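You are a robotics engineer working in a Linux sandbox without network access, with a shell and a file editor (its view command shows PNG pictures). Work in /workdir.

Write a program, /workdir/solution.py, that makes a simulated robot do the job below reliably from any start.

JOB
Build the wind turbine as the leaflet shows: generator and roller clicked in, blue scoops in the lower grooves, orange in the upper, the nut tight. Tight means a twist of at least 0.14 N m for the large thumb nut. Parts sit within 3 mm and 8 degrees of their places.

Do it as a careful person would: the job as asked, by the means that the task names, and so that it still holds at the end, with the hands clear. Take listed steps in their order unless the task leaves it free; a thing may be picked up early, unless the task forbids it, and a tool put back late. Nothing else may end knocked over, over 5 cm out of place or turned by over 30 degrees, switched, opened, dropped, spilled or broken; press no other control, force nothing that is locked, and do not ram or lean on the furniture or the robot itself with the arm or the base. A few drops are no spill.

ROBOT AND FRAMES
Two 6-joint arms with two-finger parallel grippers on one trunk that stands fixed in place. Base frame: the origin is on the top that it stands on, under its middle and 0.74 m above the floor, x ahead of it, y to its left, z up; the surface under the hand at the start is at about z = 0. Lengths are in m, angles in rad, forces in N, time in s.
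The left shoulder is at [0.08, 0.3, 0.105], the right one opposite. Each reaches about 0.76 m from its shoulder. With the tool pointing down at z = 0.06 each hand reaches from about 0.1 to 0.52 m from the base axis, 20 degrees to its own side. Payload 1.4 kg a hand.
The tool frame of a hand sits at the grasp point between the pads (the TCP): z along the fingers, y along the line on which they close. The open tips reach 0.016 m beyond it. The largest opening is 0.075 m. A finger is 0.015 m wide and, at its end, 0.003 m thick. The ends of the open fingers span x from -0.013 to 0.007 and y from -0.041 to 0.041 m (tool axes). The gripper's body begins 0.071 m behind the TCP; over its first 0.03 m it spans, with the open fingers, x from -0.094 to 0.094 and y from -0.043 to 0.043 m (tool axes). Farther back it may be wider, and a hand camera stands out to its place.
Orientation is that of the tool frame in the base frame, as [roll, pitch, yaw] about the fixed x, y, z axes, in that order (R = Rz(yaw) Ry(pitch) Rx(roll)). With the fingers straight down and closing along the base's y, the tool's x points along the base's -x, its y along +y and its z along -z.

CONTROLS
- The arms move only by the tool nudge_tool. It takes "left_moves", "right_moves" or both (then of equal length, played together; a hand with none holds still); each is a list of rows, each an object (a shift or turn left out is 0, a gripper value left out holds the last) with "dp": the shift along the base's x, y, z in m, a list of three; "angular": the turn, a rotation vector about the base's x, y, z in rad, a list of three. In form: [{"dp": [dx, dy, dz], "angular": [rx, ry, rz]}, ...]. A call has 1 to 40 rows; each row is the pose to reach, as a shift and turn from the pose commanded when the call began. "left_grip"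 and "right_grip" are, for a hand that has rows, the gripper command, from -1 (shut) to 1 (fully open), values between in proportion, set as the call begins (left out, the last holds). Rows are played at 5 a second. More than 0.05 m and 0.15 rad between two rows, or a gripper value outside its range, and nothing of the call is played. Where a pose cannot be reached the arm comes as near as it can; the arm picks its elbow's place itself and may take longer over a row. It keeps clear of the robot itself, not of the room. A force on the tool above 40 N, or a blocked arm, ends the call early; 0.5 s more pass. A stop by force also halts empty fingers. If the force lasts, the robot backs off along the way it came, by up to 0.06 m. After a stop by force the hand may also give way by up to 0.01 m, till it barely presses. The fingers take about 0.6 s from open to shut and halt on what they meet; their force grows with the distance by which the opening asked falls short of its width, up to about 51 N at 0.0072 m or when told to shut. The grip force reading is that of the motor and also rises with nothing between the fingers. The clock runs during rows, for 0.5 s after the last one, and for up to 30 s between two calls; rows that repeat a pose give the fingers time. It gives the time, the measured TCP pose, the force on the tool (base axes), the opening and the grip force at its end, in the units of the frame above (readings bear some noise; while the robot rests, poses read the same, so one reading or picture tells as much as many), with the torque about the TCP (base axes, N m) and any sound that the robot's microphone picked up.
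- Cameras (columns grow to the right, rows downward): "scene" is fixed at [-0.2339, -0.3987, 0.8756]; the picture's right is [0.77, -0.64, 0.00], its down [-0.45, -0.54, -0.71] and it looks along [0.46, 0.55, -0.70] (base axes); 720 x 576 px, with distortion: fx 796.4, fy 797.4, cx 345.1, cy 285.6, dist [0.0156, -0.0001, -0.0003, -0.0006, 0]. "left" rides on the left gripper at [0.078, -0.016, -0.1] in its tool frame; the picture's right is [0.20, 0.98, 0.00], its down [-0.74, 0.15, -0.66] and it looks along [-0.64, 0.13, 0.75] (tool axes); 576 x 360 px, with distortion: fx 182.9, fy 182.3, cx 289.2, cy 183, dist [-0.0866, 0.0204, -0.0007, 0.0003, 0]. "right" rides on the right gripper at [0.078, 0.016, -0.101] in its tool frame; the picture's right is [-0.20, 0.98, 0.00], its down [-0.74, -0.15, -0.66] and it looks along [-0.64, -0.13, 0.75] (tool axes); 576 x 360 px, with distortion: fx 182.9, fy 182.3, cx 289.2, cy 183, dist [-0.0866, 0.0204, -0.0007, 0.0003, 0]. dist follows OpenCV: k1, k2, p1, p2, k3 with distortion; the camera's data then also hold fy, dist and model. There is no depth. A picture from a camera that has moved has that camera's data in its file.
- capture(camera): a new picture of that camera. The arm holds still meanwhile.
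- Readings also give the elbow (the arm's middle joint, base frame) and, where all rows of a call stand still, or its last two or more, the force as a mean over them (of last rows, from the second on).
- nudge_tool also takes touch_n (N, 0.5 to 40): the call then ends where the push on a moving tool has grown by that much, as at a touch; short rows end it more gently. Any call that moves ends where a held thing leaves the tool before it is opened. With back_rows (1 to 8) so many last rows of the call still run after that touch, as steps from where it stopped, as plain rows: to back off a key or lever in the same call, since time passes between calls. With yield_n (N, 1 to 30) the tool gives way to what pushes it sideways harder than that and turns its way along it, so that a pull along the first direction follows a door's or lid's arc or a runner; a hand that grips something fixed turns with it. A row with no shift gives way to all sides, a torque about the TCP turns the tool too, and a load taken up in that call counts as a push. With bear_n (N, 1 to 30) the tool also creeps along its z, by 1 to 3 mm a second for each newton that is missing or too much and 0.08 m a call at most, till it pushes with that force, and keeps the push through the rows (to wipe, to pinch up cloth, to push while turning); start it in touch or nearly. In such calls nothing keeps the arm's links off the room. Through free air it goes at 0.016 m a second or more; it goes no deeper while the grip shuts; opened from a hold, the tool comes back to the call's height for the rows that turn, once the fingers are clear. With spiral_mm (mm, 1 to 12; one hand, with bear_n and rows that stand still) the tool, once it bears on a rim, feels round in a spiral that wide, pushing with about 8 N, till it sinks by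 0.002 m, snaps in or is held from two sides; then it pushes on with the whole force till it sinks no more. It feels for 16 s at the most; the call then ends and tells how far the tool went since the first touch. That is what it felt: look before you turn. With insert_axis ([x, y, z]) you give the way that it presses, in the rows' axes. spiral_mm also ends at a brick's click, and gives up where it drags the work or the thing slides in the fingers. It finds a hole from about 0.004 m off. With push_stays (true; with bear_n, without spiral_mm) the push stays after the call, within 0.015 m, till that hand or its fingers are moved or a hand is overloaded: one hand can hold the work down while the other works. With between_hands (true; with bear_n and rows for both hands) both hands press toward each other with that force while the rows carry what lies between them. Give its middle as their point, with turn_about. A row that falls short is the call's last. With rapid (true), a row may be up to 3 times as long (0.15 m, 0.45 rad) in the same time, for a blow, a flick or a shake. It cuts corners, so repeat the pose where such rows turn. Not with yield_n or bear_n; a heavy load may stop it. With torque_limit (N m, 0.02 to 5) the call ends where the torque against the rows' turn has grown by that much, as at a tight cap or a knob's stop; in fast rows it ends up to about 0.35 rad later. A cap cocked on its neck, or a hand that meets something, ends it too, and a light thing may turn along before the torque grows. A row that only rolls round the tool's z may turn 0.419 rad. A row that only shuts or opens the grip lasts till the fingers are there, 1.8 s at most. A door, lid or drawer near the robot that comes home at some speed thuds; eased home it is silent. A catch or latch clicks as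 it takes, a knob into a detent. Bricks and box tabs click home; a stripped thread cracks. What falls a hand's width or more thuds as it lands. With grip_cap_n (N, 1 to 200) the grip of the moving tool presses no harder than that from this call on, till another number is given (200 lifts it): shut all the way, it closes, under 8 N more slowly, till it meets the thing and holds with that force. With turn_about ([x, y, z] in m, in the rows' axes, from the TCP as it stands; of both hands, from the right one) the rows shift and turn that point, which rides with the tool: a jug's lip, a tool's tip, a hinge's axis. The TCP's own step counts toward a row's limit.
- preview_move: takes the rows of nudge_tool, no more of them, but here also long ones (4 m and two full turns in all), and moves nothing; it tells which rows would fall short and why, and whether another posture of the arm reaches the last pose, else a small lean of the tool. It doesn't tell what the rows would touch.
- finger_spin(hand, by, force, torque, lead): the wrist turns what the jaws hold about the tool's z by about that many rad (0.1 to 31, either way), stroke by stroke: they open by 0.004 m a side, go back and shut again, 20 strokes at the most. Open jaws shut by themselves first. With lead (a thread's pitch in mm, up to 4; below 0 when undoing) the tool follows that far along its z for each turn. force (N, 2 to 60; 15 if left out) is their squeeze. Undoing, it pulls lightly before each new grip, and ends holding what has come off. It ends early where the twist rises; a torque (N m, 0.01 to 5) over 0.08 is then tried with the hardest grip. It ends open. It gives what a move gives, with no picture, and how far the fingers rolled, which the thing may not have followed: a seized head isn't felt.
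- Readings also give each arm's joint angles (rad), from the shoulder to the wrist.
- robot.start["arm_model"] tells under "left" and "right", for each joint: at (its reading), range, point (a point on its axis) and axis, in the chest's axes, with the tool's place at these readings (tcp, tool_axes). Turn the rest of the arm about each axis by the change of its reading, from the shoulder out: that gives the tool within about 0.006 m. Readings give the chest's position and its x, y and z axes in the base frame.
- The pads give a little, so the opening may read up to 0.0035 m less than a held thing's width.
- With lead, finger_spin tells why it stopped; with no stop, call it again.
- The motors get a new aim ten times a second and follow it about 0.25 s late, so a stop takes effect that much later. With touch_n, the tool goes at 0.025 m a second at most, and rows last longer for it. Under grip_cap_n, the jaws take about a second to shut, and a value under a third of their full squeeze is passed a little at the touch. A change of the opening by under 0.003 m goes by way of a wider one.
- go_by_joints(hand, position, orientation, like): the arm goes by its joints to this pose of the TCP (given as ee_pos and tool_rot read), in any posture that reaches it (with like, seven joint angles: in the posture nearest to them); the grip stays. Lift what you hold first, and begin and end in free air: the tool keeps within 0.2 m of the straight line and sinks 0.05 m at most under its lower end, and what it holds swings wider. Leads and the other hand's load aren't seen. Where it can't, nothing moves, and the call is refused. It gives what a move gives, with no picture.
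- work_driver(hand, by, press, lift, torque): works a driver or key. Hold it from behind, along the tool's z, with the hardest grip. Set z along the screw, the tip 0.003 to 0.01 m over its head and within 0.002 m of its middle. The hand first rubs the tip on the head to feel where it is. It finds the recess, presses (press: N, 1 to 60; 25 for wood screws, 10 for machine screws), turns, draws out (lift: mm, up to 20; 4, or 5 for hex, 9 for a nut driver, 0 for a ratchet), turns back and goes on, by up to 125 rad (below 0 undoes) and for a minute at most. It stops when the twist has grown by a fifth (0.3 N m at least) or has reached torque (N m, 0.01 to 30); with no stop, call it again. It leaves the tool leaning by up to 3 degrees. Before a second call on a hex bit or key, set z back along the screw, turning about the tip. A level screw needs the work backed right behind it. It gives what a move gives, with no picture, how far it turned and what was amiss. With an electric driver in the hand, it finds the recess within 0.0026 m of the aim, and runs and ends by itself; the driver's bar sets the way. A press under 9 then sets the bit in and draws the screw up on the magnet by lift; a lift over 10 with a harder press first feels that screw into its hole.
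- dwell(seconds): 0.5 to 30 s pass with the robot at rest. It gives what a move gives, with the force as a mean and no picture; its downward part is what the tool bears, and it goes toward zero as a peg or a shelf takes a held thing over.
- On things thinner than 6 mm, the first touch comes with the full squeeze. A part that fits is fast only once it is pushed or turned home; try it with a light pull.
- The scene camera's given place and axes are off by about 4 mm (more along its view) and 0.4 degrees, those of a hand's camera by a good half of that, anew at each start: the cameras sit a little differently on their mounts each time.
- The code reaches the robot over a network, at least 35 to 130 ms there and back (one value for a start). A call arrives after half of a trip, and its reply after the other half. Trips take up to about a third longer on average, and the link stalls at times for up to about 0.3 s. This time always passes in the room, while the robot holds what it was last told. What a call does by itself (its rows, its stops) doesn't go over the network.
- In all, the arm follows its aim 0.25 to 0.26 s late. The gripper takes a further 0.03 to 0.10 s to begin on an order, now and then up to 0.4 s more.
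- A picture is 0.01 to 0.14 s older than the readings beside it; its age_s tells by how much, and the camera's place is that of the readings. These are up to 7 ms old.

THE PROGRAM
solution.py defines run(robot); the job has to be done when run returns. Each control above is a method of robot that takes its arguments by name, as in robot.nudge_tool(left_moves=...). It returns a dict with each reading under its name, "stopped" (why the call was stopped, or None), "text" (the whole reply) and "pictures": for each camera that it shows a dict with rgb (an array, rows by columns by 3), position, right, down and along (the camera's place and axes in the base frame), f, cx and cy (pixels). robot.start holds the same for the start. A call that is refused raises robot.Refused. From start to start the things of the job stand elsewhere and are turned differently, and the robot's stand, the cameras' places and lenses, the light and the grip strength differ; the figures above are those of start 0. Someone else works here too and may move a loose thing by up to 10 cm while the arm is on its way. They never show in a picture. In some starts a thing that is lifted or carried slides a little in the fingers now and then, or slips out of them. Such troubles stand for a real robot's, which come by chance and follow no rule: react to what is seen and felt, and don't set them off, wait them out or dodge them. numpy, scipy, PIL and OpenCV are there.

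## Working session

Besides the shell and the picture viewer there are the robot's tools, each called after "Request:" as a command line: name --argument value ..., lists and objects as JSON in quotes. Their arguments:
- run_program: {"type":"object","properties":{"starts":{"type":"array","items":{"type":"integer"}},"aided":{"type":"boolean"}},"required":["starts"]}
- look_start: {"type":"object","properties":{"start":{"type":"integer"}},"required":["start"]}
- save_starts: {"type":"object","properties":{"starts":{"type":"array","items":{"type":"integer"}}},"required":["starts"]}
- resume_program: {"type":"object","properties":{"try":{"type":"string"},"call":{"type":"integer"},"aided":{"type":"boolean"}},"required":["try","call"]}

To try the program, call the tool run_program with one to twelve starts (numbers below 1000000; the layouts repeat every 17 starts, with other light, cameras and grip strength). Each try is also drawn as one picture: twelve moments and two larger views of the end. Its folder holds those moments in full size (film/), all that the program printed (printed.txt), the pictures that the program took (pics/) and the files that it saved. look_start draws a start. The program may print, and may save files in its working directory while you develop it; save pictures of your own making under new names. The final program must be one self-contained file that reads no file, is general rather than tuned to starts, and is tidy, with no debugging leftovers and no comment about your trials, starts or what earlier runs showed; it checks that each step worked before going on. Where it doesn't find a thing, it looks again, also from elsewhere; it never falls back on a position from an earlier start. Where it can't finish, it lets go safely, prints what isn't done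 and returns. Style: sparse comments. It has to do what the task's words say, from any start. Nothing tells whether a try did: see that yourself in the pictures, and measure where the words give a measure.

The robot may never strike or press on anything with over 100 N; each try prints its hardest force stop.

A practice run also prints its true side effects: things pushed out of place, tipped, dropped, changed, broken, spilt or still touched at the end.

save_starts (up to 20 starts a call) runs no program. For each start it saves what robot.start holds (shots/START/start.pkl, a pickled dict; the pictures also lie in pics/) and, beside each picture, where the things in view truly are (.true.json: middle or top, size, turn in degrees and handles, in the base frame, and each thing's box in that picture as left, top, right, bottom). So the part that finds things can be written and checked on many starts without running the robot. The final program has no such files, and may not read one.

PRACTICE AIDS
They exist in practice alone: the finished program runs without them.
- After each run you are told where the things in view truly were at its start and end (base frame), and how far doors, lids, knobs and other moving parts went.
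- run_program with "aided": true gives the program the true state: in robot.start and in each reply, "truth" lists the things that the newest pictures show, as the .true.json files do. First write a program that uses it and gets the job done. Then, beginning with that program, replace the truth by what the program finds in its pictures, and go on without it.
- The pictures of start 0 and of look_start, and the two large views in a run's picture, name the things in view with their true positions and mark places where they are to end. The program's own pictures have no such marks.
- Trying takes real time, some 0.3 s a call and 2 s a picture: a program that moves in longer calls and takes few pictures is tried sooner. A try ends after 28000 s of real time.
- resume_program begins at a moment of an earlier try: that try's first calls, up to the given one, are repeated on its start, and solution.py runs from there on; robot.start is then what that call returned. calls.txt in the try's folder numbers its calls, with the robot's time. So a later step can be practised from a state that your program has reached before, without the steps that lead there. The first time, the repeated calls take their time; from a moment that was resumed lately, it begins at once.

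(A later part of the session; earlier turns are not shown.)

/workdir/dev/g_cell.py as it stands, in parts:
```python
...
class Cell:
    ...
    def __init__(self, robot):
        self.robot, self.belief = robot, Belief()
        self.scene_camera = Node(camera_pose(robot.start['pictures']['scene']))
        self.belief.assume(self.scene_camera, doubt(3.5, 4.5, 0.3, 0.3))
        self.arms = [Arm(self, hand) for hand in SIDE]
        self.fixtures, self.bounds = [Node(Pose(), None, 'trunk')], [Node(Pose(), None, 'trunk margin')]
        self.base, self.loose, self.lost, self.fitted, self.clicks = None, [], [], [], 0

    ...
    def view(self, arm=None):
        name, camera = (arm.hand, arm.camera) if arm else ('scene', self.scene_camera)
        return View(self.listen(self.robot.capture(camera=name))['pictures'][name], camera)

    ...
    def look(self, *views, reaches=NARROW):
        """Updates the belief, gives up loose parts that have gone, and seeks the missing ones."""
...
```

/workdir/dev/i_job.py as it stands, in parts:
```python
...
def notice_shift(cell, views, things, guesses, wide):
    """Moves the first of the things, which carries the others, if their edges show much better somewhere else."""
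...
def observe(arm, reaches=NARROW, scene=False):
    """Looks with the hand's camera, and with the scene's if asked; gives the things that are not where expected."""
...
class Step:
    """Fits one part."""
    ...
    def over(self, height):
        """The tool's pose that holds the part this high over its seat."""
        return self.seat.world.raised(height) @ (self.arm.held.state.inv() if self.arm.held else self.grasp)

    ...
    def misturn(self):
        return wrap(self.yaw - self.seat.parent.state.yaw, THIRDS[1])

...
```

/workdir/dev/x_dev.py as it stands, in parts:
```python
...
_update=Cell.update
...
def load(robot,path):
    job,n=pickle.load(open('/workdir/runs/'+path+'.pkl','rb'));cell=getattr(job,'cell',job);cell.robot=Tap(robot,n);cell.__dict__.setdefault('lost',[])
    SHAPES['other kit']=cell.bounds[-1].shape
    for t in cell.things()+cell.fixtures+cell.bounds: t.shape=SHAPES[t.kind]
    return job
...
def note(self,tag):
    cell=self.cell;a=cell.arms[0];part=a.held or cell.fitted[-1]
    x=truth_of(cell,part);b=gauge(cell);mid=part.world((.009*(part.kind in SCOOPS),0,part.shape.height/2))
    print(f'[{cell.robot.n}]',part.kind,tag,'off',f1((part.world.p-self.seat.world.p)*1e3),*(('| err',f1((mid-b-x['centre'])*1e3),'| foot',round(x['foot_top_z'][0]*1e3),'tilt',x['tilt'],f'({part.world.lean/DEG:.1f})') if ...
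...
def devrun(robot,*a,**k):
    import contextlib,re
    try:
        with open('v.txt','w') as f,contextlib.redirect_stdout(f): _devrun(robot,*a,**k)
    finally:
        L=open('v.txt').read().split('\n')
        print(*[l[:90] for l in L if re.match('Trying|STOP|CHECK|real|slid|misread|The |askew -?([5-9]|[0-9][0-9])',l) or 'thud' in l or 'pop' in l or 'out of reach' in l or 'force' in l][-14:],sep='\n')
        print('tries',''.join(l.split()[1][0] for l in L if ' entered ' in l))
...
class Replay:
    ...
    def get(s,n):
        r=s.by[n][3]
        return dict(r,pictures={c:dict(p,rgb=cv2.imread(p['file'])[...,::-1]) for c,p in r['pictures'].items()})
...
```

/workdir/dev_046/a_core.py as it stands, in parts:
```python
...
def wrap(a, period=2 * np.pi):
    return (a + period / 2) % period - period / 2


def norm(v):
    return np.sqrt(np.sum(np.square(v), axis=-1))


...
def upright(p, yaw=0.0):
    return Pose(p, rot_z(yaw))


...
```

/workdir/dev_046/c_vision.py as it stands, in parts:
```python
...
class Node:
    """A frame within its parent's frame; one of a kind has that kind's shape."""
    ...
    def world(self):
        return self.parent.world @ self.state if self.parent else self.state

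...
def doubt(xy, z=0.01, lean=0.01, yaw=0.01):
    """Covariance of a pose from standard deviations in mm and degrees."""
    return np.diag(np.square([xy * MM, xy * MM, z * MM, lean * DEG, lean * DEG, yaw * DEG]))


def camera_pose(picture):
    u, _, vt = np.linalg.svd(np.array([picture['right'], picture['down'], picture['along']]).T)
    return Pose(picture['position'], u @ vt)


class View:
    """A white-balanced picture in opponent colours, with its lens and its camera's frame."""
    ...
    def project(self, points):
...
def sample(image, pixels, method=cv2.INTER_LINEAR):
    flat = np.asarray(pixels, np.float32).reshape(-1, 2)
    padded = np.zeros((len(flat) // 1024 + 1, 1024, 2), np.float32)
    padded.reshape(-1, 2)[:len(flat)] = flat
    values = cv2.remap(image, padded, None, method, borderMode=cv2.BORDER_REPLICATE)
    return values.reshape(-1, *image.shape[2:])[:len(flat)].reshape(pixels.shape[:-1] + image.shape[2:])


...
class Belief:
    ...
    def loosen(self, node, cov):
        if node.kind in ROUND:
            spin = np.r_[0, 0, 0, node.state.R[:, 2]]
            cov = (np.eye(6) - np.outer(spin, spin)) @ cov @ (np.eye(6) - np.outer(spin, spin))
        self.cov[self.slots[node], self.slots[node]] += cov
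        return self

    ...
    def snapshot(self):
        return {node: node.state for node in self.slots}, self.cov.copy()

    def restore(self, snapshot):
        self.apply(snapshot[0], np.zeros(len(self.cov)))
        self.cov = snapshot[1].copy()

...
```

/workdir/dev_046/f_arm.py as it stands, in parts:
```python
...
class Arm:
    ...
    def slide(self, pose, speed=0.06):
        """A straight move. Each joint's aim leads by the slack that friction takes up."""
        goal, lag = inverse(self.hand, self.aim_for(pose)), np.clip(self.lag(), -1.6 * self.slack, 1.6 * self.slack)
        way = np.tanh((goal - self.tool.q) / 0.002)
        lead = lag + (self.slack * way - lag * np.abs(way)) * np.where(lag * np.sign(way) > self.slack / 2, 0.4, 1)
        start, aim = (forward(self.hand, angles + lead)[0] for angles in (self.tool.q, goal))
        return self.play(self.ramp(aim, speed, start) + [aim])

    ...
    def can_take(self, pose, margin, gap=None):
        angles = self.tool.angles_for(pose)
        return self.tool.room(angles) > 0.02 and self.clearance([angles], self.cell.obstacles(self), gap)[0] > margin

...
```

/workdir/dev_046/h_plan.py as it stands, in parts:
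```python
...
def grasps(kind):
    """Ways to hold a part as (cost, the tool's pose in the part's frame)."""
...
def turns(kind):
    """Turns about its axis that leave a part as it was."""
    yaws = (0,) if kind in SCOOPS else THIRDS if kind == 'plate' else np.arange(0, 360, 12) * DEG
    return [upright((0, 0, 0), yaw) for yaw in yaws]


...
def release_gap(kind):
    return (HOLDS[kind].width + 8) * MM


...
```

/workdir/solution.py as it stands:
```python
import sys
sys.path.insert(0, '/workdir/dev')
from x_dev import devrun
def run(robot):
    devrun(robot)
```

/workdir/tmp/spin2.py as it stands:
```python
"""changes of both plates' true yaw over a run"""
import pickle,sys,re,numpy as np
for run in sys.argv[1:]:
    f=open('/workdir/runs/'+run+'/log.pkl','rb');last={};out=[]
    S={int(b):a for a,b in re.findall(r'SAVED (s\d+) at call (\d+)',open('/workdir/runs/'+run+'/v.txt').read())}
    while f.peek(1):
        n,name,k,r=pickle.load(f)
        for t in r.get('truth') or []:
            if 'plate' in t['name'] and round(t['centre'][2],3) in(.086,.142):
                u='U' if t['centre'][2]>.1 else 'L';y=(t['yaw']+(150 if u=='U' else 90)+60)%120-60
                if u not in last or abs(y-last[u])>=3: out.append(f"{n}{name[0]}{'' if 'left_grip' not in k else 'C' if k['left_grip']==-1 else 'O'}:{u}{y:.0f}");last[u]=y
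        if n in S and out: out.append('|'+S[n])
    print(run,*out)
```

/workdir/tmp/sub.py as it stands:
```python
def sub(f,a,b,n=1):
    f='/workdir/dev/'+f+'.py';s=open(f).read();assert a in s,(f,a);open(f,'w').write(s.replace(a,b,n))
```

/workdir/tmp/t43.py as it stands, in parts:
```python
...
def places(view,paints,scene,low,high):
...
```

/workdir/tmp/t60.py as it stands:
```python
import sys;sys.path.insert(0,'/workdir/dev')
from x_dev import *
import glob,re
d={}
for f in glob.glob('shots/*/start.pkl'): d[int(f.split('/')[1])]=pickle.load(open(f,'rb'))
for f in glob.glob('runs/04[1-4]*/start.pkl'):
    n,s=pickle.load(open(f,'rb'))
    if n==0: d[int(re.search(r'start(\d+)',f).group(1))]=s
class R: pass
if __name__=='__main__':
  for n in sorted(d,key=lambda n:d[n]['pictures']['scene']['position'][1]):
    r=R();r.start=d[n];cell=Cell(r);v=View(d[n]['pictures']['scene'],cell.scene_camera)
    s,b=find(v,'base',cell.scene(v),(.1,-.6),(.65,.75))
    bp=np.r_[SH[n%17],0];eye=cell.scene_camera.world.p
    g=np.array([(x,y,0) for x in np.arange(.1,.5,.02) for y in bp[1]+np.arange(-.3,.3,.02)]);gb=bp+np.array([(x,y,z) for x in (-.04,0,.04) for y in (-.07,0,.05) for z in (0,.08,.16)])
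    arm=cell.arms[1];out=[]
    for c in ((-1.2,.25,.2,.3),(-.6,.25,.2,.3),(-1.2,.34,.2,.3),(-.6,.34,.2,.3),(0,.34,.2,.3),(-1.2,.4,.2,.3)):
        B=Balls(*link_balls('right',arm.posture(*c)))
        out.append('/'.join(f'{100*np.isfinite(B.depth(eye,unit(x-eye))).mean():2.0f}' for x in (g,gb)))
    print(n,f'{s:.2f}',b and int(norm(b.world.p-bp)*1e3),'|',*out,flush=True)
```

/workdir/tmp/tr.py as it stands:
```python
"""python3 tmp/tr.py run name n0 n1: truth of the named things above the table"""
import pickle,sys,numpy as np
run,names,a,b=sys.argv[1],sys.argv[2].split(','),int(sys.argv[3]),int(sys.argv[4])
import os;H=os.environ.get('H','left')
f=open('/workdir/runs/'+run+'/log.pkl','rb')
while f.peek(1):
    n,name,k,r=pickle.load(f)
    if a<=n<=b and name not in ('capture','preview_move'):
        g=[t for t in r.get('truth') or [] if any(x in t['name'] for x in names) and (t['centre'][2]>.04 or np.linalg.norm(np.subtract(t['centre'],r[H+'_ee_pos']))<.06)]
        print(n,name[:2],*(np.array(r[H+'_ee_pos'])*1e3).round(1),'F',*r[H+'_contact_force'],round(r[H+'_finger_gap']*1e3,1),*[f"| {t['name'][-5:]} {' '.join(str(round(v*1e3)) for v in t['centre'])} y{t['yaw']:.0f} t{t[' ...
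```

```bash
cd /workdir && grep -h "trued\|entered" runs/046_start139/v.txt | tail -16 | cut -c1-120; for r in 046_start137 046_start141 046_start144 044_start126 044_start127 044_start134 043_start123; do echo $r; grep -h "orange trued" runs/$r/v.txt | cut -c1-120; done; grep -h "sink" runs/046_start139/v.txt | tail -16 | head -10
```

```text
[676] orange entered off 1.9 -3.5 2.5 | err -0.2 -2.3 2.8 | foot 116 tilt 1 (0.8) | F -1.4 5.6 -2.2
[687] orange entered off 4 -4.3 7.7 | err -1.7 -1.2 2 | foot 121 tilt 3 (1.3) | F -1.6 6.1 -2.8
[702] orange entered off 0.7 -4.1 6.3 | err -0.4 0.4 0.7 | foot 122 tilt 3 (1.6) | F -1.7 6.3 -2.4
[717] orange entered off 2.2 -2.6 3.2 | err 0.4 -1.5 -0.5 | foot 119 tilt 3 (0.4) | F -2.5 2.9 0.8
[729] orange entered off 2.1 -3.4 6.8 | err -0.9 0 0.9 | foot 122 tilt 0 (1.0) | F -2.2 7 -3.8
[742] orange entered off 5.3 -3.5 7.2 | err -1 0.3 0.5 | foot 123 tilt 2 (0.8) | F -1.6 6.9 -4.4
[761] orange entered off 0.9 -0 0.4 | err -0.1 -0.6 0.7 | foot 116 tilt 1 (0.8) | F -2.4 0.2 -0.6
[762] orange trued off 1 -0.6 1.1 | err -0.5 0.1 1.4 | foot 116 tilt 0 (0.4) | F 1.4 -6 3.3
[763] orange trued off 0.5 -0.2 1.2 | err -0.9 0.4 1.5 | foot 116 tilt 1 (0.5) | F 1 -6.1 4.5
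[764] orange trued off 0.9 0 1.1 | err -0.4 -0.3 1.4 | foot 116 tilt 1 (0.6) | F 0.7 -6.2 3.9
[765] orange trued off 0.2 0.4 1.3 | err -0.7 0.1 1.6 | foot 116 tilt 1 (0.4) | F 0.3 -6.2 3
[766] orange trued off 0.6 0.6 1.2 | err -0.9 0.6 1.5 | foot 116 tilt 1 (0.4) | F -0.6 -6.5 4.2
[767] orange trued off 0 0.5 1.1 | err -0.9 0.8 1.4 | foot 116 tilt 1 (0.3) | F -0.3 -5.4 4.2
[839] orange entered off -0.4 -0.8 -0.1 | err 0.2 0.3 0.1 | foot 116 tilt 1 (0.7) | F -2.3 4.3 -2.1
[881] disc entered off -0.5 -0.7 18.2 | err -0.5 -1.7 0.2 | foot 188 tilt 1 (0.4) | F 5.8 -5.9 5
[925] nut entered off 0.5 -0.2 8.4 | err 0.5 -0.1 -0.1 | foot 192 tilt 0 (0.3) | F -4 4.8 -4
046_start137
[584] orange trued off 0.4 0.2 0.3 | err 0.1 -0.3 -0.4 | foot 116 tilt 2 (0.5) | F 5.4 -1.3 1.7
[585] orange trued off 0.3 0.2 0.3 | err -0.4 -0.3 -0.4 | foot 116 tilt 2 (0.5) | F 6 -0.5 3.6
046_start141
[621] orange trued off 0.1 0.1 1 | err 0.9 1.1 -0.9 | foot 117 tilt 0 (0.4) | F -3.8 0.4 -2.2
[622] orange trued off 0 -0.4 0.9 | err -0 0.5 0 | foot 117 tilt 0 (0.3) | F -5.6 1.4 -4
046_start144
[514] orange trued off 0.9 -1.1 0.6 | err 0 -1.9 -0.5 | foot 116 tilt 2 (0.7) | F -1.7 4.4 -3.2
[515] orange trued off 0.6 -1.3 0.8 | err -0.3 -2.2 -0.3 | foot 116 tilt 2 (0.4) | F -0.6 2.9 -2.4
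044_start126
[648] orange trued off -0.6 0.3 0.2 | err -0 -0 -0.2 | foot 116 tilt 1 (0.7) | F -0.1 1.3 -1.5
044_start127
[502] orange trued off -0 -1.4 0.6 | err -1.5 -0.9 0.3 | foot 116 tilt 1 (0.3) | F -1.1 1.2 -2.1
[503] orange trued off 0.3 -1.8 1 | err -0.9 -1.6 0.7 | foot 116 tilt 1 (0.5) | F -2.2 3.1 -4.8
044_start134
[629] orange trued off 0.4 0.1 0 | err 0.6 0.4 -0.1 | foot 116 tilt 1 (0.3) | F 5.6 1 3.2
[630] orange trued off 0.4 0.2 0 | err 1.1 0.3 -0.1 | foot 116 tilt 1 (0.3) | F 3.2 0.4 2.4
043_start123
[580] orange trued off -0 -0.2 -0.1 | err -0.3 0.6 0.1 | foot 116 tilt 0 (0.2) | F 4.2 -0.4 6.6
[581] orange trued off -0.4 0.8 0.2 | err -0.2 0.9 0.4 | foot 116 tilt 0 (0.3) | F 4.3 -2.5 4
   sink -3.7 0.5 2.7 3.1 3.3 2.6 3.0 3.1 3.8 3.6 4.9 6.8 6.8
   sink 0.4 2.9 3.0 5.2 6.3 5.3
   sink -2.8 -3.3 1.6 -1.0 2.7 2.7 1.4 2.4 3.6 4.1 7.0
   sink 1.4 2.4 2.4 -0.7 -1.8 -0.7 2.5 4.5 5.1 6.3 8.6
   sink 0.2 -2.1 -3.4 -2.6 -3.0 1.4 3.3 5.5
   sink 0.6 -4.1 -3.8 -4.1 -2.2 -3.0 4.2 5.6 6.2
   sink 2.3 2.9 -0.5 -0.4 -3.3 -1.7 0.6 2.8 3.9 3.7 4.4 2.7 4.3 6.7 8.1
   sink 1.5 1.7 2.7 2.4
   sink 1.6 2.7 2.0 3.4 4.6
   sink 2.0 1.7 2.2
```

```bash
cd /workdir && ls runs/046_start139/v0[67]*_h.jpg | tr '\n' ' ' | sed 's#runs/046_start139/##g'; python3 tmp/tr.py 046_start139 orange,plate 663 690 | sed 's/| plate 295 25 86[^|]*//' | cut -c1-150
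```

```text
v0603_h.jpg v0609_h.jpg v0612_h.jpg v0615_h.jpg v0640_h.jpg v0644_h.jpg v0648_h.jpg v0656_h.jpg v0659_h.jpg v0662_h.jpg v0679_h.jpg v0690_h.jpg v0705_h.jpg v0720_h.jpg v0732_h.jpg v0745_h.jpg v0773_h.jpg v0777_h.jpg v0781_h.jpg v0788_h.jpg v0791_h.jpg 663 go 261.7 -7.4 190.0 F -2.7 5.1 -3.7 3.7 | plate 295 25 142 y92 t0 | scoop 273 2 154 y-150 t0 | scoop 325 19 143 y-26 t0
664 go 263.0 -7.9 190.2 F -1.7 1.5 0.5 3.7 | plate 295 25 142 y92 t0 | scoop 274 1 154 y-150 t1 | scoop 325 19 143 y-26 t0
665 go 262.8 -8.3 189.8 F 0.1 -1.6 2.7 3.7 | plate 295 25 142 y92 t0 | scoop 274 1 154 y-150 t1 | scoop 325 19 143 y-26 t0
666 go 262.0 -7.9 188.0 F 0.2 -1.9 3.1 3.7 | plate 295 25 142 y92 t0 | scoop 274 1 152 y-150 t1 | scoop 325 19 143 y-26 t0
667 go 262.8 -8.1 187.3 F 0.5 -2.9 3.3 3.7 | plate 295 25 142 y92 t0 | scoop 274 1 151 y-150 t1 | scoop 325 19 143 y-26 t0
668 go 262.8 -8.5 186.9 F -0.5 0.1 2.6 3.7 | plate 295 25 142 y92 t0 | scoop 274 0 151 y-150 t1 | scoop 325 19 143 y-26 t0
669 go 262.1 -7.8 184.3 F 0.6 -4.3 3.0 3.7 | plate 295 25 142 y92 t0 | scoop 274 1 148 y-150 t0 | scoop 325 19 143 y-26 t0
670 go 262.8 -7.9 182.9 F -0.6 -4.2 3.1 1.8 | plate 295 25 141 y93 t0 | scoop 275 1 143 y-145 t2 | scoop 326 19 142 y-25 t0
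671 go 263.1 -8.8 182.1 F 0.7 -5.3 3.8 1.6 | plate 295 25 141 y93 t0 | scoop 275 1 143 y-145 t1 | scoop 326 19 142 y-25 t0
672 go 263.1 -8.5 182.0 F 0.5 -4.4 3.6 1.6 | plate 295 25 141 y93 t0 | scoop 275 1 143 y-145 t1 | scoop 326 19 142 y-25 t0
673 go 263.0 -9.3 181.5 F 0.0 -4.9 4.9 1.6 | plate 295 25 142 y93 t0 | scoop 275 1 142 y-145 t0 | scoop 326 19 143 y-25 t0
674 go 263.7 -9.9 181.1 F 0.6 -4.4 6.8 1.6 | plate 295 25 142 y94 t1 | scoop 276 1 142 y-144 t1 | scoop 326 20 143 y-24 t1
675 go 263.3 -10.3 181.0 F 0.3 -3.5 6.8 1.6 | plate 295 25 142 y94 t1 | scoop 276 0 142 y-145 t1 | scoop 326 20 143 y-24 t1
676 go 263.8 -11.2 181.0 F -1.4 5.6 -2.2 1.6 | plate 295 25 142 y95 t1 | scoop 276 0 142 y-145 t1 | scoop 326 21 143 y-23 t1
677 nu 264.9 -10.4 186.8 F -2.4 4.1 -3.5 1.6 | plate 295 25 142 y98 t0 | scoop 276 -1 147 y-145 t2 | scoop 326 22 143 y-20 t0
678 nu 263.2 -9.0 190.8 F 0.4 3.8 -4.3 1.6 | plate 295 25 142 y98 t0 | scoop 276 1 151 y-144 t2 | scoop 326 22 143 y-20 t0
680 nu 262.5 -10.3 189.4 F 3.1 -4.7 2.7 1.6 | plate 295 25 142 y98 t0 | scoop 277 1 150 y-143 t3 | scoop 326 22 143 y-20 t0
681 go 264.0 -11.1 190.0 F 0.0 1.7 0.4 1.6 | plate 295 25 142 y98 t0 | scoop 279 0 151 y-143 t3 | scoop 326 22 143 y-20 t0
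682 go 263.7 -11.1 188.7 F 1.3 -0.6 2.9 1.6 | plate 295 25 142 y98 t0 | scoop 279 0 150 y-143 t3 | scoop 326 22 143 y-20 t0
683 go 263.7 -11.3 188.7 F 1.1 -0.3 3.0 1.6 | plate 295 25 142 y98 t0 | scoop 279 -1 150 y-143 t3 | scoop 326 22 143 y-20 t0
684 go 264.2 -11.5 187.0 F 1.0 -3.2 5.2 1.6 | plate 295 25 142 y98 t1 | scoop 279 -1 148 y-143 t3 | scoop 326 22 143 y-20 t1
685 go 264.8 -12.9 186.4 F 1.0 -4.1 6.3 1.4 | plate 295 25 142 y99 t1 | scoop 280 -2 148 y-143 t3 | scoop 326 22 143 y-19 t1
686 go 264.7 -12.6 186.4 F 1.5 -5.5 5.3 1.4 | plate 295 25 142 y99 t1 | scoop 280 -2 148 y-143 t3 | scoop 326 22 143 y-19 t1
687 go 266.1 -14.0 187.0 F -1.6 6.1 -2.8 1.4 | plate 295 25 142 y101 t1 | scoop 281 -3 148 y-143 t3 | scoop 326 24 143 y-17 t1
688 nu 266.9 -13.7 192.5 F -1.5 6.2 -4.9 1.4 | plate 295 25 142 y101 t0 | scoop 281 -4 154 y-143 t3 | scoop 327 24 143 y-17 t0
689 nu 262.2 -10.8 193.2 F 2.0 -2.2 -2.5 1.4 | plate 295 25 142 y101 t0 | scoop 277 0 154 y-143 t2 | scoop 327 24 143 y-17 t0
```

```bash
cd /workdir && cat > tmp/t62.py <<'E'
import sys,os;sys.path.insert(0,'/workdir/dev');os.chdir('/workdir/tmp/f')
from x_dev import *
import x_dev,io
for run in sys.argv[1:]:
    out=[]
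    R=Replay(run)
    for k in (11,12):
        cell=load(R,f'{run}/state_s{k}');n=cell.robot.n
        views=[View(R.get(n-1)['pictures']['left'],cell.arms[0].camera),View(R.get(n)['pictures']['scene'],cell.scene_camera)]
        tr=[t for m in (n-1,n) for t in R.by[m][3]['truth'] if 'plate' in t['name'] and t['centre'][2]<.1]
        plate=[p for p in cell.fitted if p.kind=='plate'][0];tier=[plate]+[p for p in cell.fitted if p.parent is plate];snap=cell.belief.snapshot()
        out.append('| T'+(f"{(tr[0]['yaw']+150)%120-60:.0f}" if tr else '?'))
        for d in (0,9,-20):
            cell.belief.restore(snap);plate.state=plate.state@upright((0,0,0),d*DEG);cell.belief.loosen(plate,doubt(0.1,0,0,2))
            with contextlib.redirect_stdout(io.StringIO()):
                s=notice_shift(cell,views,tier,[plate.state @ upright((0, 0, 0), yaw) for yaw in np.arange(-60, 60, 10) * DEG],doubt(0.01,yaw=8))
                x_dev._update(cell,views)
            out.append(f"{wrap(plate.state.yaw,THIRDS[1])/DEG:.0f}{'*'*int(s)}")
    print(run,*out,flush=True)
E
(python3 tmp/t62.py 046_start{122,136,137,138,139} 043_start123 > tmp/o1.txt 2>&1 & python3 tmp/t62.py 046_start{140,141,142,144,145} 044_start127 > tmp/o2.txt 2>&1; wait); cat tmp/o1.txt tmp/o2.txt
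```

```text
046_start122 | T1 -0 -0 -0* | T1 -1 -0 -1*
046_start136 | T0 -2 -1 -2* | T0 -1 -1 -1*
046_start137 | T1 0 1 0* | T8 6 6 6*
046_start138 | T0 -1 0 -1* | T0 -1 -0 -1*
046_start139 | T-15 -16 -17* -17 | T-15 -15 -16* -17
043_start123 | T-2 -3 -2 -3* | T-2 -3 -3 -3*
046_start140 | T0 0 1 -19 | T0 -1 0 -1*
046_start141 | T-2 -4 -3 -4* | T-2 -4 -3 -4*
046_start142 | T0 -2 -1 -2* | T0 -2 -1 -2*
046_start144 | T-3 -4 -4 -4* | T-3 -4 -3 -20
046_start145 | T0 -1 -1 -1* | T0 -1 -1 -1*
044_start127 | T-5 -5 -4 -16 | T-5 -5 -4 -5*
```

```bash
cd /workdir && cat > tmp/e.py <<'E'
from sub import sub
sub('i_job','''IDLE_TWIST, TIGHT_TWIST, PLATE_PLAY = 0.1, 0.33, 3.3 * DEG
# The leaflet's steps: kind, height of the part's foot (mm), and the turn of its tier (degrees).
''','''IDLE_TWIST, TIGHT_TWIST = 0.1, 0.33
STAGGER, PLATE_STEP, ASKEW = 60 * DEG, 3.3 * DEG, 5 * DEG
# The leaflet's steps: kind, and height of the part's foot (mm).
''')
sub('i_job',"('plate', 114, 60), *[('orange', 117, 60)] * 3","('plate', 114), *[('orange', 117)] * 3")
sub('i_job','''    def __init__(self, cell, kind, height, yaw=0):
        self.cell, self.arm, self.kind, self.yaw = cell, cell.arms[0], kind, yaw * DEG
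        self.seat, self.part, self.grasp, self.threaded, self.tight = None, None, None, False, False
        if kind in SCOOPS:
            plate = [part for part in cell.fitted if part.kind == 'plate'][-1]
            seats, self.depth = [Node(turn @ GROOVE, plate) for turn in turns('plate')], GROOVE_DEPTH
            self.seats = [s for s in seats if all(norm(s.world.p - part.world.p) > 0.01 for part in cell.fitted)]
            return
        parent, pose, self.depth = cell.base, upright(height * MM * UP, self.yaw), SHAFT_TOP - height * MM
''','''    def __init__(self, cell, kind, height):
        self.cell, self.arm, self.kind = cell, cell.arms[0], kind
        self.seat, self.part, self.grasp, self.threaded, self.tight = None, None, None, False, False
        self.plates = [part for part in cell.fitted if part.kind == 'plate']
        if kind in SCOOPS:
            seats, self.depth = [Node(turn @ GROOVE, self.plates[-1]) for turn in turns('plate')], GROOVE_DEPTH
            self.seats = [s for s in seats if all(norm(s.world.p - part.world.p) > 0.01 for part in cell.fitted)]
            return
        parent, pose = cell.base, upright(height * MM * UP, STAGGER * len(self.plates))
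        self.depth = SHAFT_TOP - height * MM
''')
sub('i_job','''        """A plate spins freely on the shaft, so any touch may turn it."""
        if self.kind in SCOOPS:
            self.cell.belief.loosen(self.seat.parent, doubt(0.1, 0, 0, 3))

    def plate_has_spun(self):
        cell, plate = self.cell, self.seat.parent
        guesses = [plate.state @ upright((0, 0, 0), yaw) for yaw in np.arange(-60, 60, 10) * DEG]
        tier = [plate] + [part for part in cell.fitted if part.parent is plate]
        return notice_shift(cell, [cell.view(self.arm)], tier, guesses, doubt(0.01, yaw=8))
''','''        """The plates spin freely on the shaft, so any touch may turn them."""
        for plate in self.plates:
            self.cell.belief.loosen(plate, doubt(0.1, 0, 0, 3 if plate is self.seat.parent else 1))

    def has_spun(self, plate, views):
        guesses = [plate.state @ upright((0, 0, 0), yaw) for yaw in np.arange(-60, 60, 10) * DEG]
        tier = [plate] + [part for part in self.cell.fitted if part.parent is plate]
        return notice_shift(self.cell, views, tier, guesses, doubt(0.01, yaw=8))
''')
sub('i_job','''    def misturn(self):
        return wrap(self.yaw - self.seat.parent.state.yaw, THIRDS[1])

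    def true_up(self):
        """Turns the plate back to its place by the scoop that stands in it."""
        plate, off = self.seat.parent, self.misturn()
        steps = int(abs(off) / PLATE_PLAY)
        for _ in range(steps):
            before, plate.state = plate.state, plate.state @ upright((0, 0, 0), off / steps)
            if not self.arm.can_take(self.over(MM), 1.5 * MM, release_gap(self.kind)):
                plate.state = before
                break
            self.arm.slide(self.over(MM), 0.01)
            note(self, 'trued')
''','''    def misturns(self):
        return np.array([wrap(i * STAGGER - plate.state.yaw, THIRDS[1]) for i, plate in enumerate(self.plates)])

    def turn_plates(self, plates, angle, height):
        """Turns plates by the scoop in the fingers, which is held this high in its groove."""
        steps = int(abs(angle) / PLATE_STEP)
        self.arm.slide(self.over(height), 0.01)
        for _ in range(steps):
            turn = upright((0, 0, 0), angle / steps)
            ahead = plates[-1].world @ turn @ plates[-1].world.inv() @ self.over(height)
            if not self.arm.can_take(ahead, 1.5 * MM, release_gap(self.kind)):
                break
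            for plate in plates:
                plate.state = plate.state @ turn
            self.arm.slide(ahead, 0.01)
            note(self, 'trued')

    def true_up(self):
        """Turns the plates back to their places. Pressed down, the upper one takes the lower along."""
        if len(self.plates) > 1 and abs(self.misturns()[0]) > ASKEW:
            self.turn_plates(self.plates, self.misturns()[0], -1.5 * MM)
        if abs(self.misturns()[-1]) > PLATE_STEP:
            self.turn_plates(self.plates[-1:], self.misturns()[-1], 3 * MM)
            self.arm.slide(self.over(MM), 0.01)
''')
sub('i_job','''        if self.kind in SCOOPS and self.plate_has_spun():
''','''        if self.kind in SCOOPS and self.has_spun(self.plates[-1], [self.cell.view(self.arm)]):
''')
sub('i_job','''            if self.kind in SCOOPS:
                self.plate_has_spun()
            odd = observe(arm, scene=True)
''','''            views = [self.cell.view(arm), self.cell.view()]
            for plate in self.plates if self.kind in SCOOPS else ():
                self.has_spun(plate, views)
            odd = self.cell.look(*views)
''')
sub('i_job','''        """Takes a tier's last scoop again if its plate has been knocked askew."""
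        arm, (costs, holds) = self.arm, zip(*grasps(self.kind))
        for _ in range(2):
            efforts = self.efforts(holds)[:, 0] + costs
            debug('askew', self.misturn() / DEG, efforts.min())
            if abs(self.misturn()) < 1.5 * PLATE_PLAY or np.isinf(efforts.min()):
''','''        """Takes a tier's last scoop again if a plate has been knocked askew."""
        arm, (costs, holds) = self.arm, zip(*grasps(self.kind))
        for _ in range(3):
            efforts = self.efforts(holds)[:, 0] + costs
            debug('askew', round(self.skew() / DEG), self.misturns() / DEG, efforts.min().round(1))
            if self.skew() < ASKEW or np.isinf(efforts.min()):
''')
sub('i_job','''        if abs(self.misturn()) > 2 * PLATE_PLAY:
            print(f'The plate with the {self.kind} scoops is left turned by {abs(self.misturn()) / DEG:.0f} degrees.')
''','''        if self.skew() > 1.5 * ASKEW:
            print(f'A plate is left turned by {self.skew() / DEG:.0f} degrees.')
''')
sub('i_job','''    def turn_plates(''','''    def skew(self):
        """How far a plate is turned from its place or against the other."""
        return np.ptp(np.r_[0, self.misturns()])

    def turn_plates(''')
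sub('i_job',"if len(self.plates) > 1 and abs(self.misturns()[0]) > ASKEW:","if len(self.plates) > 1 and self.skew() > ASKEW and abs(self.misturns()[0]) > PLATE_STEP:")
sub('x_dev',"|The |","|The |A plate|")
E
PYTHONPATH=tmp python3 tmp/e.py; grep SAVED runs/046_start139/v.txt | tail -4; sed -i "s/devrun(robot)/devrun(robot,state='046_start139\/state_s11',upto=12)/" solution.py
```

```text
SAVED s11 at call 773 t945.6
SAVED s12 at call 845 t1032.2
SAVED s13 at call 892 t1089.0
SAVED s14 at call 1030 t1403.8
```

Request:
resume_program --try "046_start139" --call 773 --aided true

```text
start 139: the program ran to its end; ended at 1051 s after 79 calls; force stops 0; side effects: none; picture: runs/047_start139/film.png
truly, at the start (base frame, m): ball bearing middle [0.404, -0.166, 0.004], turned -41.0 degrees; drive wheel middle [0.229, 0.172, 0.007], turned 137.0 degrees; rotor plate middle [0.365, 0.173, 0.028], turned 131.0 degrees; blue scoop middle [0.087, 0.132, 0.026], turned 87.0 degrees; blue scoop middle [0.163, -0.138, 0.026], turned 25.0 degrees; blue scoop middle [0.256, -0.133, 0.026], turned -145.0 degrees; rotor plate middle [0.429, 0.001, 0.028], turned 94.0 degrees; orange scoop middle [0.375, -0.102, 0.026], turned -122.0 degrees; orange scoop middle [0.094, -0.032, 0.026], turned -33.0 degrees; orange scoop middle [0.38, -0.264, 0.026], turned -168.0 degrees; rotor disc middle [0.247, 0.341, 0.007], turned 22.0 degrees; generator middle [0.484, -0.263, 0.018], turned 86.0 degrees; drive roller middle [0.155, -0.065, 0.006], turned 120.0 degrees; large thumb nut middle [0.32, -0.121, 0.008], turned 35.0 degrees; solar battery middle [0.421, -0.368, 0.011], turned 90.0 degrees; bumper middle [0.345, -0.355, 0.007], turned -90.0 degrees
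truly, at the end (base frame, m): rotor plate middle [0.295, 0.025, 0.086], turned 136.0 degrees; blue scoop middle [0.297, -0.007, 0.087], turned -103.0 degrees; blue scoop middle [0.322, 0.042, 0.087], turned 16.0 degrees; blue scoop middle [0.268, 0.039, 0.087], turned 136.0 degrees; rotor plate middle [0.295, 0.025, 0.142], turned 91.0 degrees; orange scoop middle [0.275, 0.002, 0.143], turned -150.0 degrees; orange scoop middle [0.326, 0.019, 0.143], turned -27.0 degrees; orange scoop middle [0.285, 0.055, 0.143], turned 90.0 degrees; rotor disc middle [0.247, 0.341, 0.007], turned 22.0 degrees; generator middle [0.295, -0.01, 0.034], turned -130.0 degrees; large thumb nut middle [0.32, -0.121, 0.008], turned 35.0 degrees; wheel axle middle [0.235, -0.46, 0.022], turned -90.0 degrees; buggy chassis middle [0.405, -0.66, 0.028], turned -90.0 degrees; axle keeper middle [0.345, -0.47, 0.005], turned -90.0 degrees; wheel axle middle [0.235, -0.38, 0.022], turned -90.0 degrees; axle keeper middle [0.345, -0.41, 0.005], turned -90.0 degrees
real 118 clicks 2
tries o
```

```bash
cd /workdir && r=$(ls runs | tail -1); python3 tmp/spin2.py $r; grep -v sink runs/$r/v.txt | tail -22 | cut -c1-130
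```

```text
047_start139 774n:L-15 774n:U0 841n:L-11 841n:U4 842n:L-7 842n:U8 845n:L-14 846n:U1 |s12
closed [-0.06 -0.24 -0.4 ] gap 4.6
  [790 t970.2] look (543, 644) 1.2s ODD blue(9.9 -0.3 -0 12.8)
plan orange 1.5 left [165. -90.] tilt 30 arc 1 spot None
  [805 t987.8] look (475, 538) 1.8s ODD plate(2.5 -2.1 -0.8 12.2) blue(0.8 -7.9 -0.1 12.6 tilt 0/0.6) plate(2.4 -1.7 -0.7 -0.1)
  [806 t987.8] every row is in reach
  [809 t993.2] look (282, 359) 0.8s ODD generator(2.9 -2.1 -0.3) blue(0.8 -7.9 -0.1 12.6 tilt 0/0.6) blue(9.8 -0.5 -0 12.8) plate(
closed [ 0.47  0.79 -0.3 ] gap 3.9
  [815 t1000.4] look (229, 266) 1.0s ODD generator(2.9 -2.1 -0.3) plate(2.5 -2.1 -0.8 12.2) blue(0.8 -7.9 -0.1 12.6 tilt 0/0.6) bl
  [818 t1005.9] look (715, 935) 1.8s ODD blue(6.9 -1.1 -0 7.4)
  [821 t1011.2] look (275, 401) 0.8s ODD blue(1.9 -4.8 -0.1 6.8 tilt 0/0.6)
[821] orange lined off 3.2 -0.8 13.6 | err 0.5 -0.9 -0.2 | foot 130 tilt 1 (0.7) | F -2.3 3.6 -2.7
[839] orange entered off 0.4 -0.3 -0 | err 0.6 -0.3 0.1 | foot 116 tilt 1 (1.0) | F -1.9 1.8 -0.8
[841] orange trued off -0.3 -0.8 -0.2 | err -0.1 -0.6 -0 | foot 116 tilt 0 (0.5) | F 3.9 -1.7 6.3
[842] orange trued off -0.6 -1 -0.1 | err -0.5 -0.6 0.1 | foot 116 tilt 1 (0.7) | F 1.2 0.5 4.4
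[844] orange trued off 0.2 1.2 2.3 | err 0.7 1.1 -0.4 | foot 118 tilt 0 (0.2) | F 2.5 -3.9 2.9
[845] orange trued off 0.8 0.7 2.7 | err 0.5 0.5 0 | foot 119 tilt 0 (0.2) | F -3.4 3 -3.1
  [851 t1038.8] look (707, 930) 1.4s ODD blue(0 -7.4 -0.1 11.9 tilt 0/0.6)
let go orange False [-0.1   0.33  1.01  0.08  0.41 -1.38]
askew 4 [ 3.34 -0.94] 1.0
[851] done orange est -0.9 29.6 117.3 lean -0.1 0.4 | err 0 -0.1 0.3 | z 117 169 yaw 90.0 tilt 0
SAVED s12 at call 851 t1038.8
real 118 clicks 2
```

```bash
cd /workdir && ls tmp/*.png tmp/*.jpg pics 2>/dev/null | tr '\n' ' ' | cut -c1-600; cat > tmp/t63.py <<'E'
import sys;sys.path.insert(0,'/workdir/tmp')
from t60 import *
acc=[];ref=None
for n in (0,19,104,25,11,131,134,12,14,67,18,28,125,121):
    if n not in d: continue
    p=d[n]['pictures']['scene'];v=View(p,Node(camera_pose(p)));b=upright([*SH[n%17],0],-np.pi/2)
    u,s=np.meshgrid(np.linspace(-.25,.25,1000),np.linspace(1.05,-.05,640))
    P=b(np.stack([u,.215+.165*s,.008+.252*s],-1));im=sample(np.ascontiguousarray(p['rgb']),v.project(P),cv2.INTER_CUBIC)
    cv2.imwrite(f'tmp/leaf{n}.jpg',im[...,::-1])
E
python3 tmp/t63.py; cp tmp/leaf67.jpg tmp/a.jpg
```

```text
tmp/a.png tmp/b.png tmp/base.png tmp/plate.png tmp/s0.png tmp/s1.png tmp/s2.png tmp/s3.png  pics: 
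```

View /workdir/tmp/a.jpg

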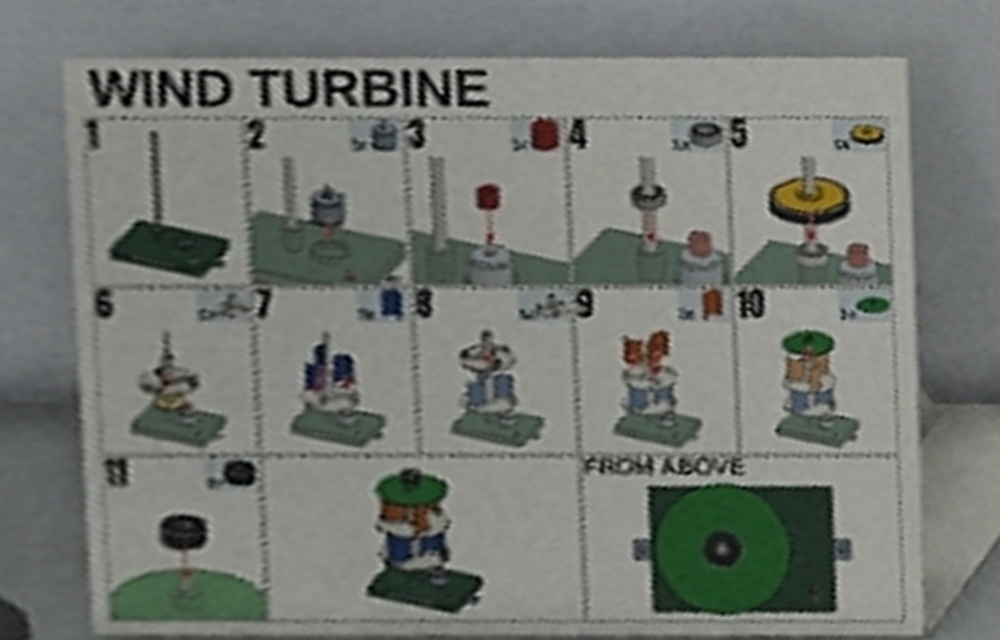

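```bash
cd /workdir && cat > tmp/drag.py <<'E'
import sys
sys.path.insert(0, '/workdir/dev')
from x_dev import *
def yaws(cell):
    o={}
    for t in cell.robot.truth:
        if 'plate' in t['name']:
            u='U' if t['centre'][2]>.1 else 'L';o[u]=(t['yaw']+(150 if u=='U' else 90)+60)%120-60
    return f"{o.get('U',99):.0f}/{o.get('L',99):.0f}"
def true_up(self):
    self.cell.view();self.cell.view(self.arm)
    for h in (3,-1.5,3):
        out=[yaws(self.cell)]
        for a in (14,-14,-14,14):
            self.turn_plates(self.plates[-1:],a*DEG,h*MM);out.append(yaws(self.cell))
        print('The height',h,*out)
    self.arm.slide(self.over(MM),.01)
Step.true_up=true_up
Step.square_tier=lambda s:0
def run(robot):
    devrun(robot,state='046_start139/state_s11',upto=12)
E
cp tmp/drag.py solution.py
```

```text
(no output)
```

Request:
resume_program --try "046_start139" --call 773 --aided true

```text
start 139: the program ran to its end; ended at 1115 s after 137 calls; force stops 0; side effects: none; picture: runs/048_start139/film.png
truly, at the start (base frame, m): ball bearing middle [0.404, -0.166, 0.004], turned -41.0 degrees; drive wheel middle [0.229, 0.172, 0.007], turned 137.0 degrees; rotor plate middle [0.365, 0.173, 0.028], turned 131.0 degrees; blue scoop middle [0.087, 0.132, 0.026], turned 87.0 degrees; blue scoop middle [0.163, -0.138, 0.026], turned 25.0 degrees; blue scoop middle [0.256, -0.133, 0.026], turned -145.0 degrees; rotor plate middle [0.429, 0.001, 0.028], turned 94.0 degrees; orange scoop middle [0.375, -0.102, 0.026], turned -122.0 degrees; orange scoop middle [0.094, -0.032, 0.026], turned -33.0 degrees; orange scoop middle [0.38, -0.264, 0.026], turned -168.0 degrees; rotor disc middle [0.247, 0.341, 0.007], turned 22.0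 degrees; generator middle [0.484, -0.263, 0.018], turned 86.0 degrees; drive roller middle [0.155, -0.065, 0.006], turned 120.0 degrees; large thumb nut middle [0.32, -0.121, 0.008], turned 35.0 degrees; solar battery middle [0.421, -0.368, 0.011], turned 90.0 degrees; bumper middle [0.345, -0.355, 0.007], turned -90.0 degrees
truly, at the end (base frame, m): rotor plate middle [0.295, 0.025, 0.086], turned 133.0 degrees; blue scoop middle [0.294, -0.007, 0.087], turned -107.0 degrees; blue scoop middle [0.322, 0.04, 0.087], turned 13.0 degrees; blue scoop middle [0.268, 0.04, 0.087], turned 133.0 degrees; rotor plate middle [0.295, 0.025, 0.142], turned 88.0 degrees; orange scoop middle [0.273, 0.003, 0.143], turned -153.0 degrees; orange scoop middle [0.325, 0.017, 0.143], turned -31.0 degrees; orange scoop middle [0.287, 0.055, 0.143], turned 90.0 degrees; rotor disc middle [0.247, 0.341, 0.007], turned 22.0 degrees; generator middle [0.295, -0.01, 0.034], turned -130.0 degrees; large thumb nut middle [0.32, -0.121, 0.008], turned 35.0 degrees; wheel axle middle [0.235, -0.46, 0.022], turned -90.0 degrees; buggy chassis middle [0.405, -0.66, 0.028], turned -90.0 degrees; axle keeper middle [0.345, -0.47, 0.005], turned -90.0 degrees; wheel axle middle [0.235, -0.38, 0.022], turned -90.0 degrees; axle keeper middle [0.345, -0.41, 0.005], turned -90.0 degrees
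The height 3 0/-15 11/-4 2/-13 -12/-26 -1/-16
The height -1.5 -1/-16 13/-16 0/-16 -13/-20 0/-17
The height 3 0/-17 11/-4 2/-13 -12/-27 -2/-17
real 321 clicks 2
tries o
```

```bash
cd /workdir && sed -i "s/devrun(robot,state=.*/devrun(robot,upto=12)/; s/^def true_up(self):/def true_up(self):\n    if self.kind=='blue': return/; s/for h in (3,-1.5,3)/for h in (3,-1.5,-3)/; s/for a in (14,-14,-14,14)/for a in (10,-10,-10,10)/" tmp/drag.py; cp tmp/drag.py solution.py
```

```text
(no output)
```

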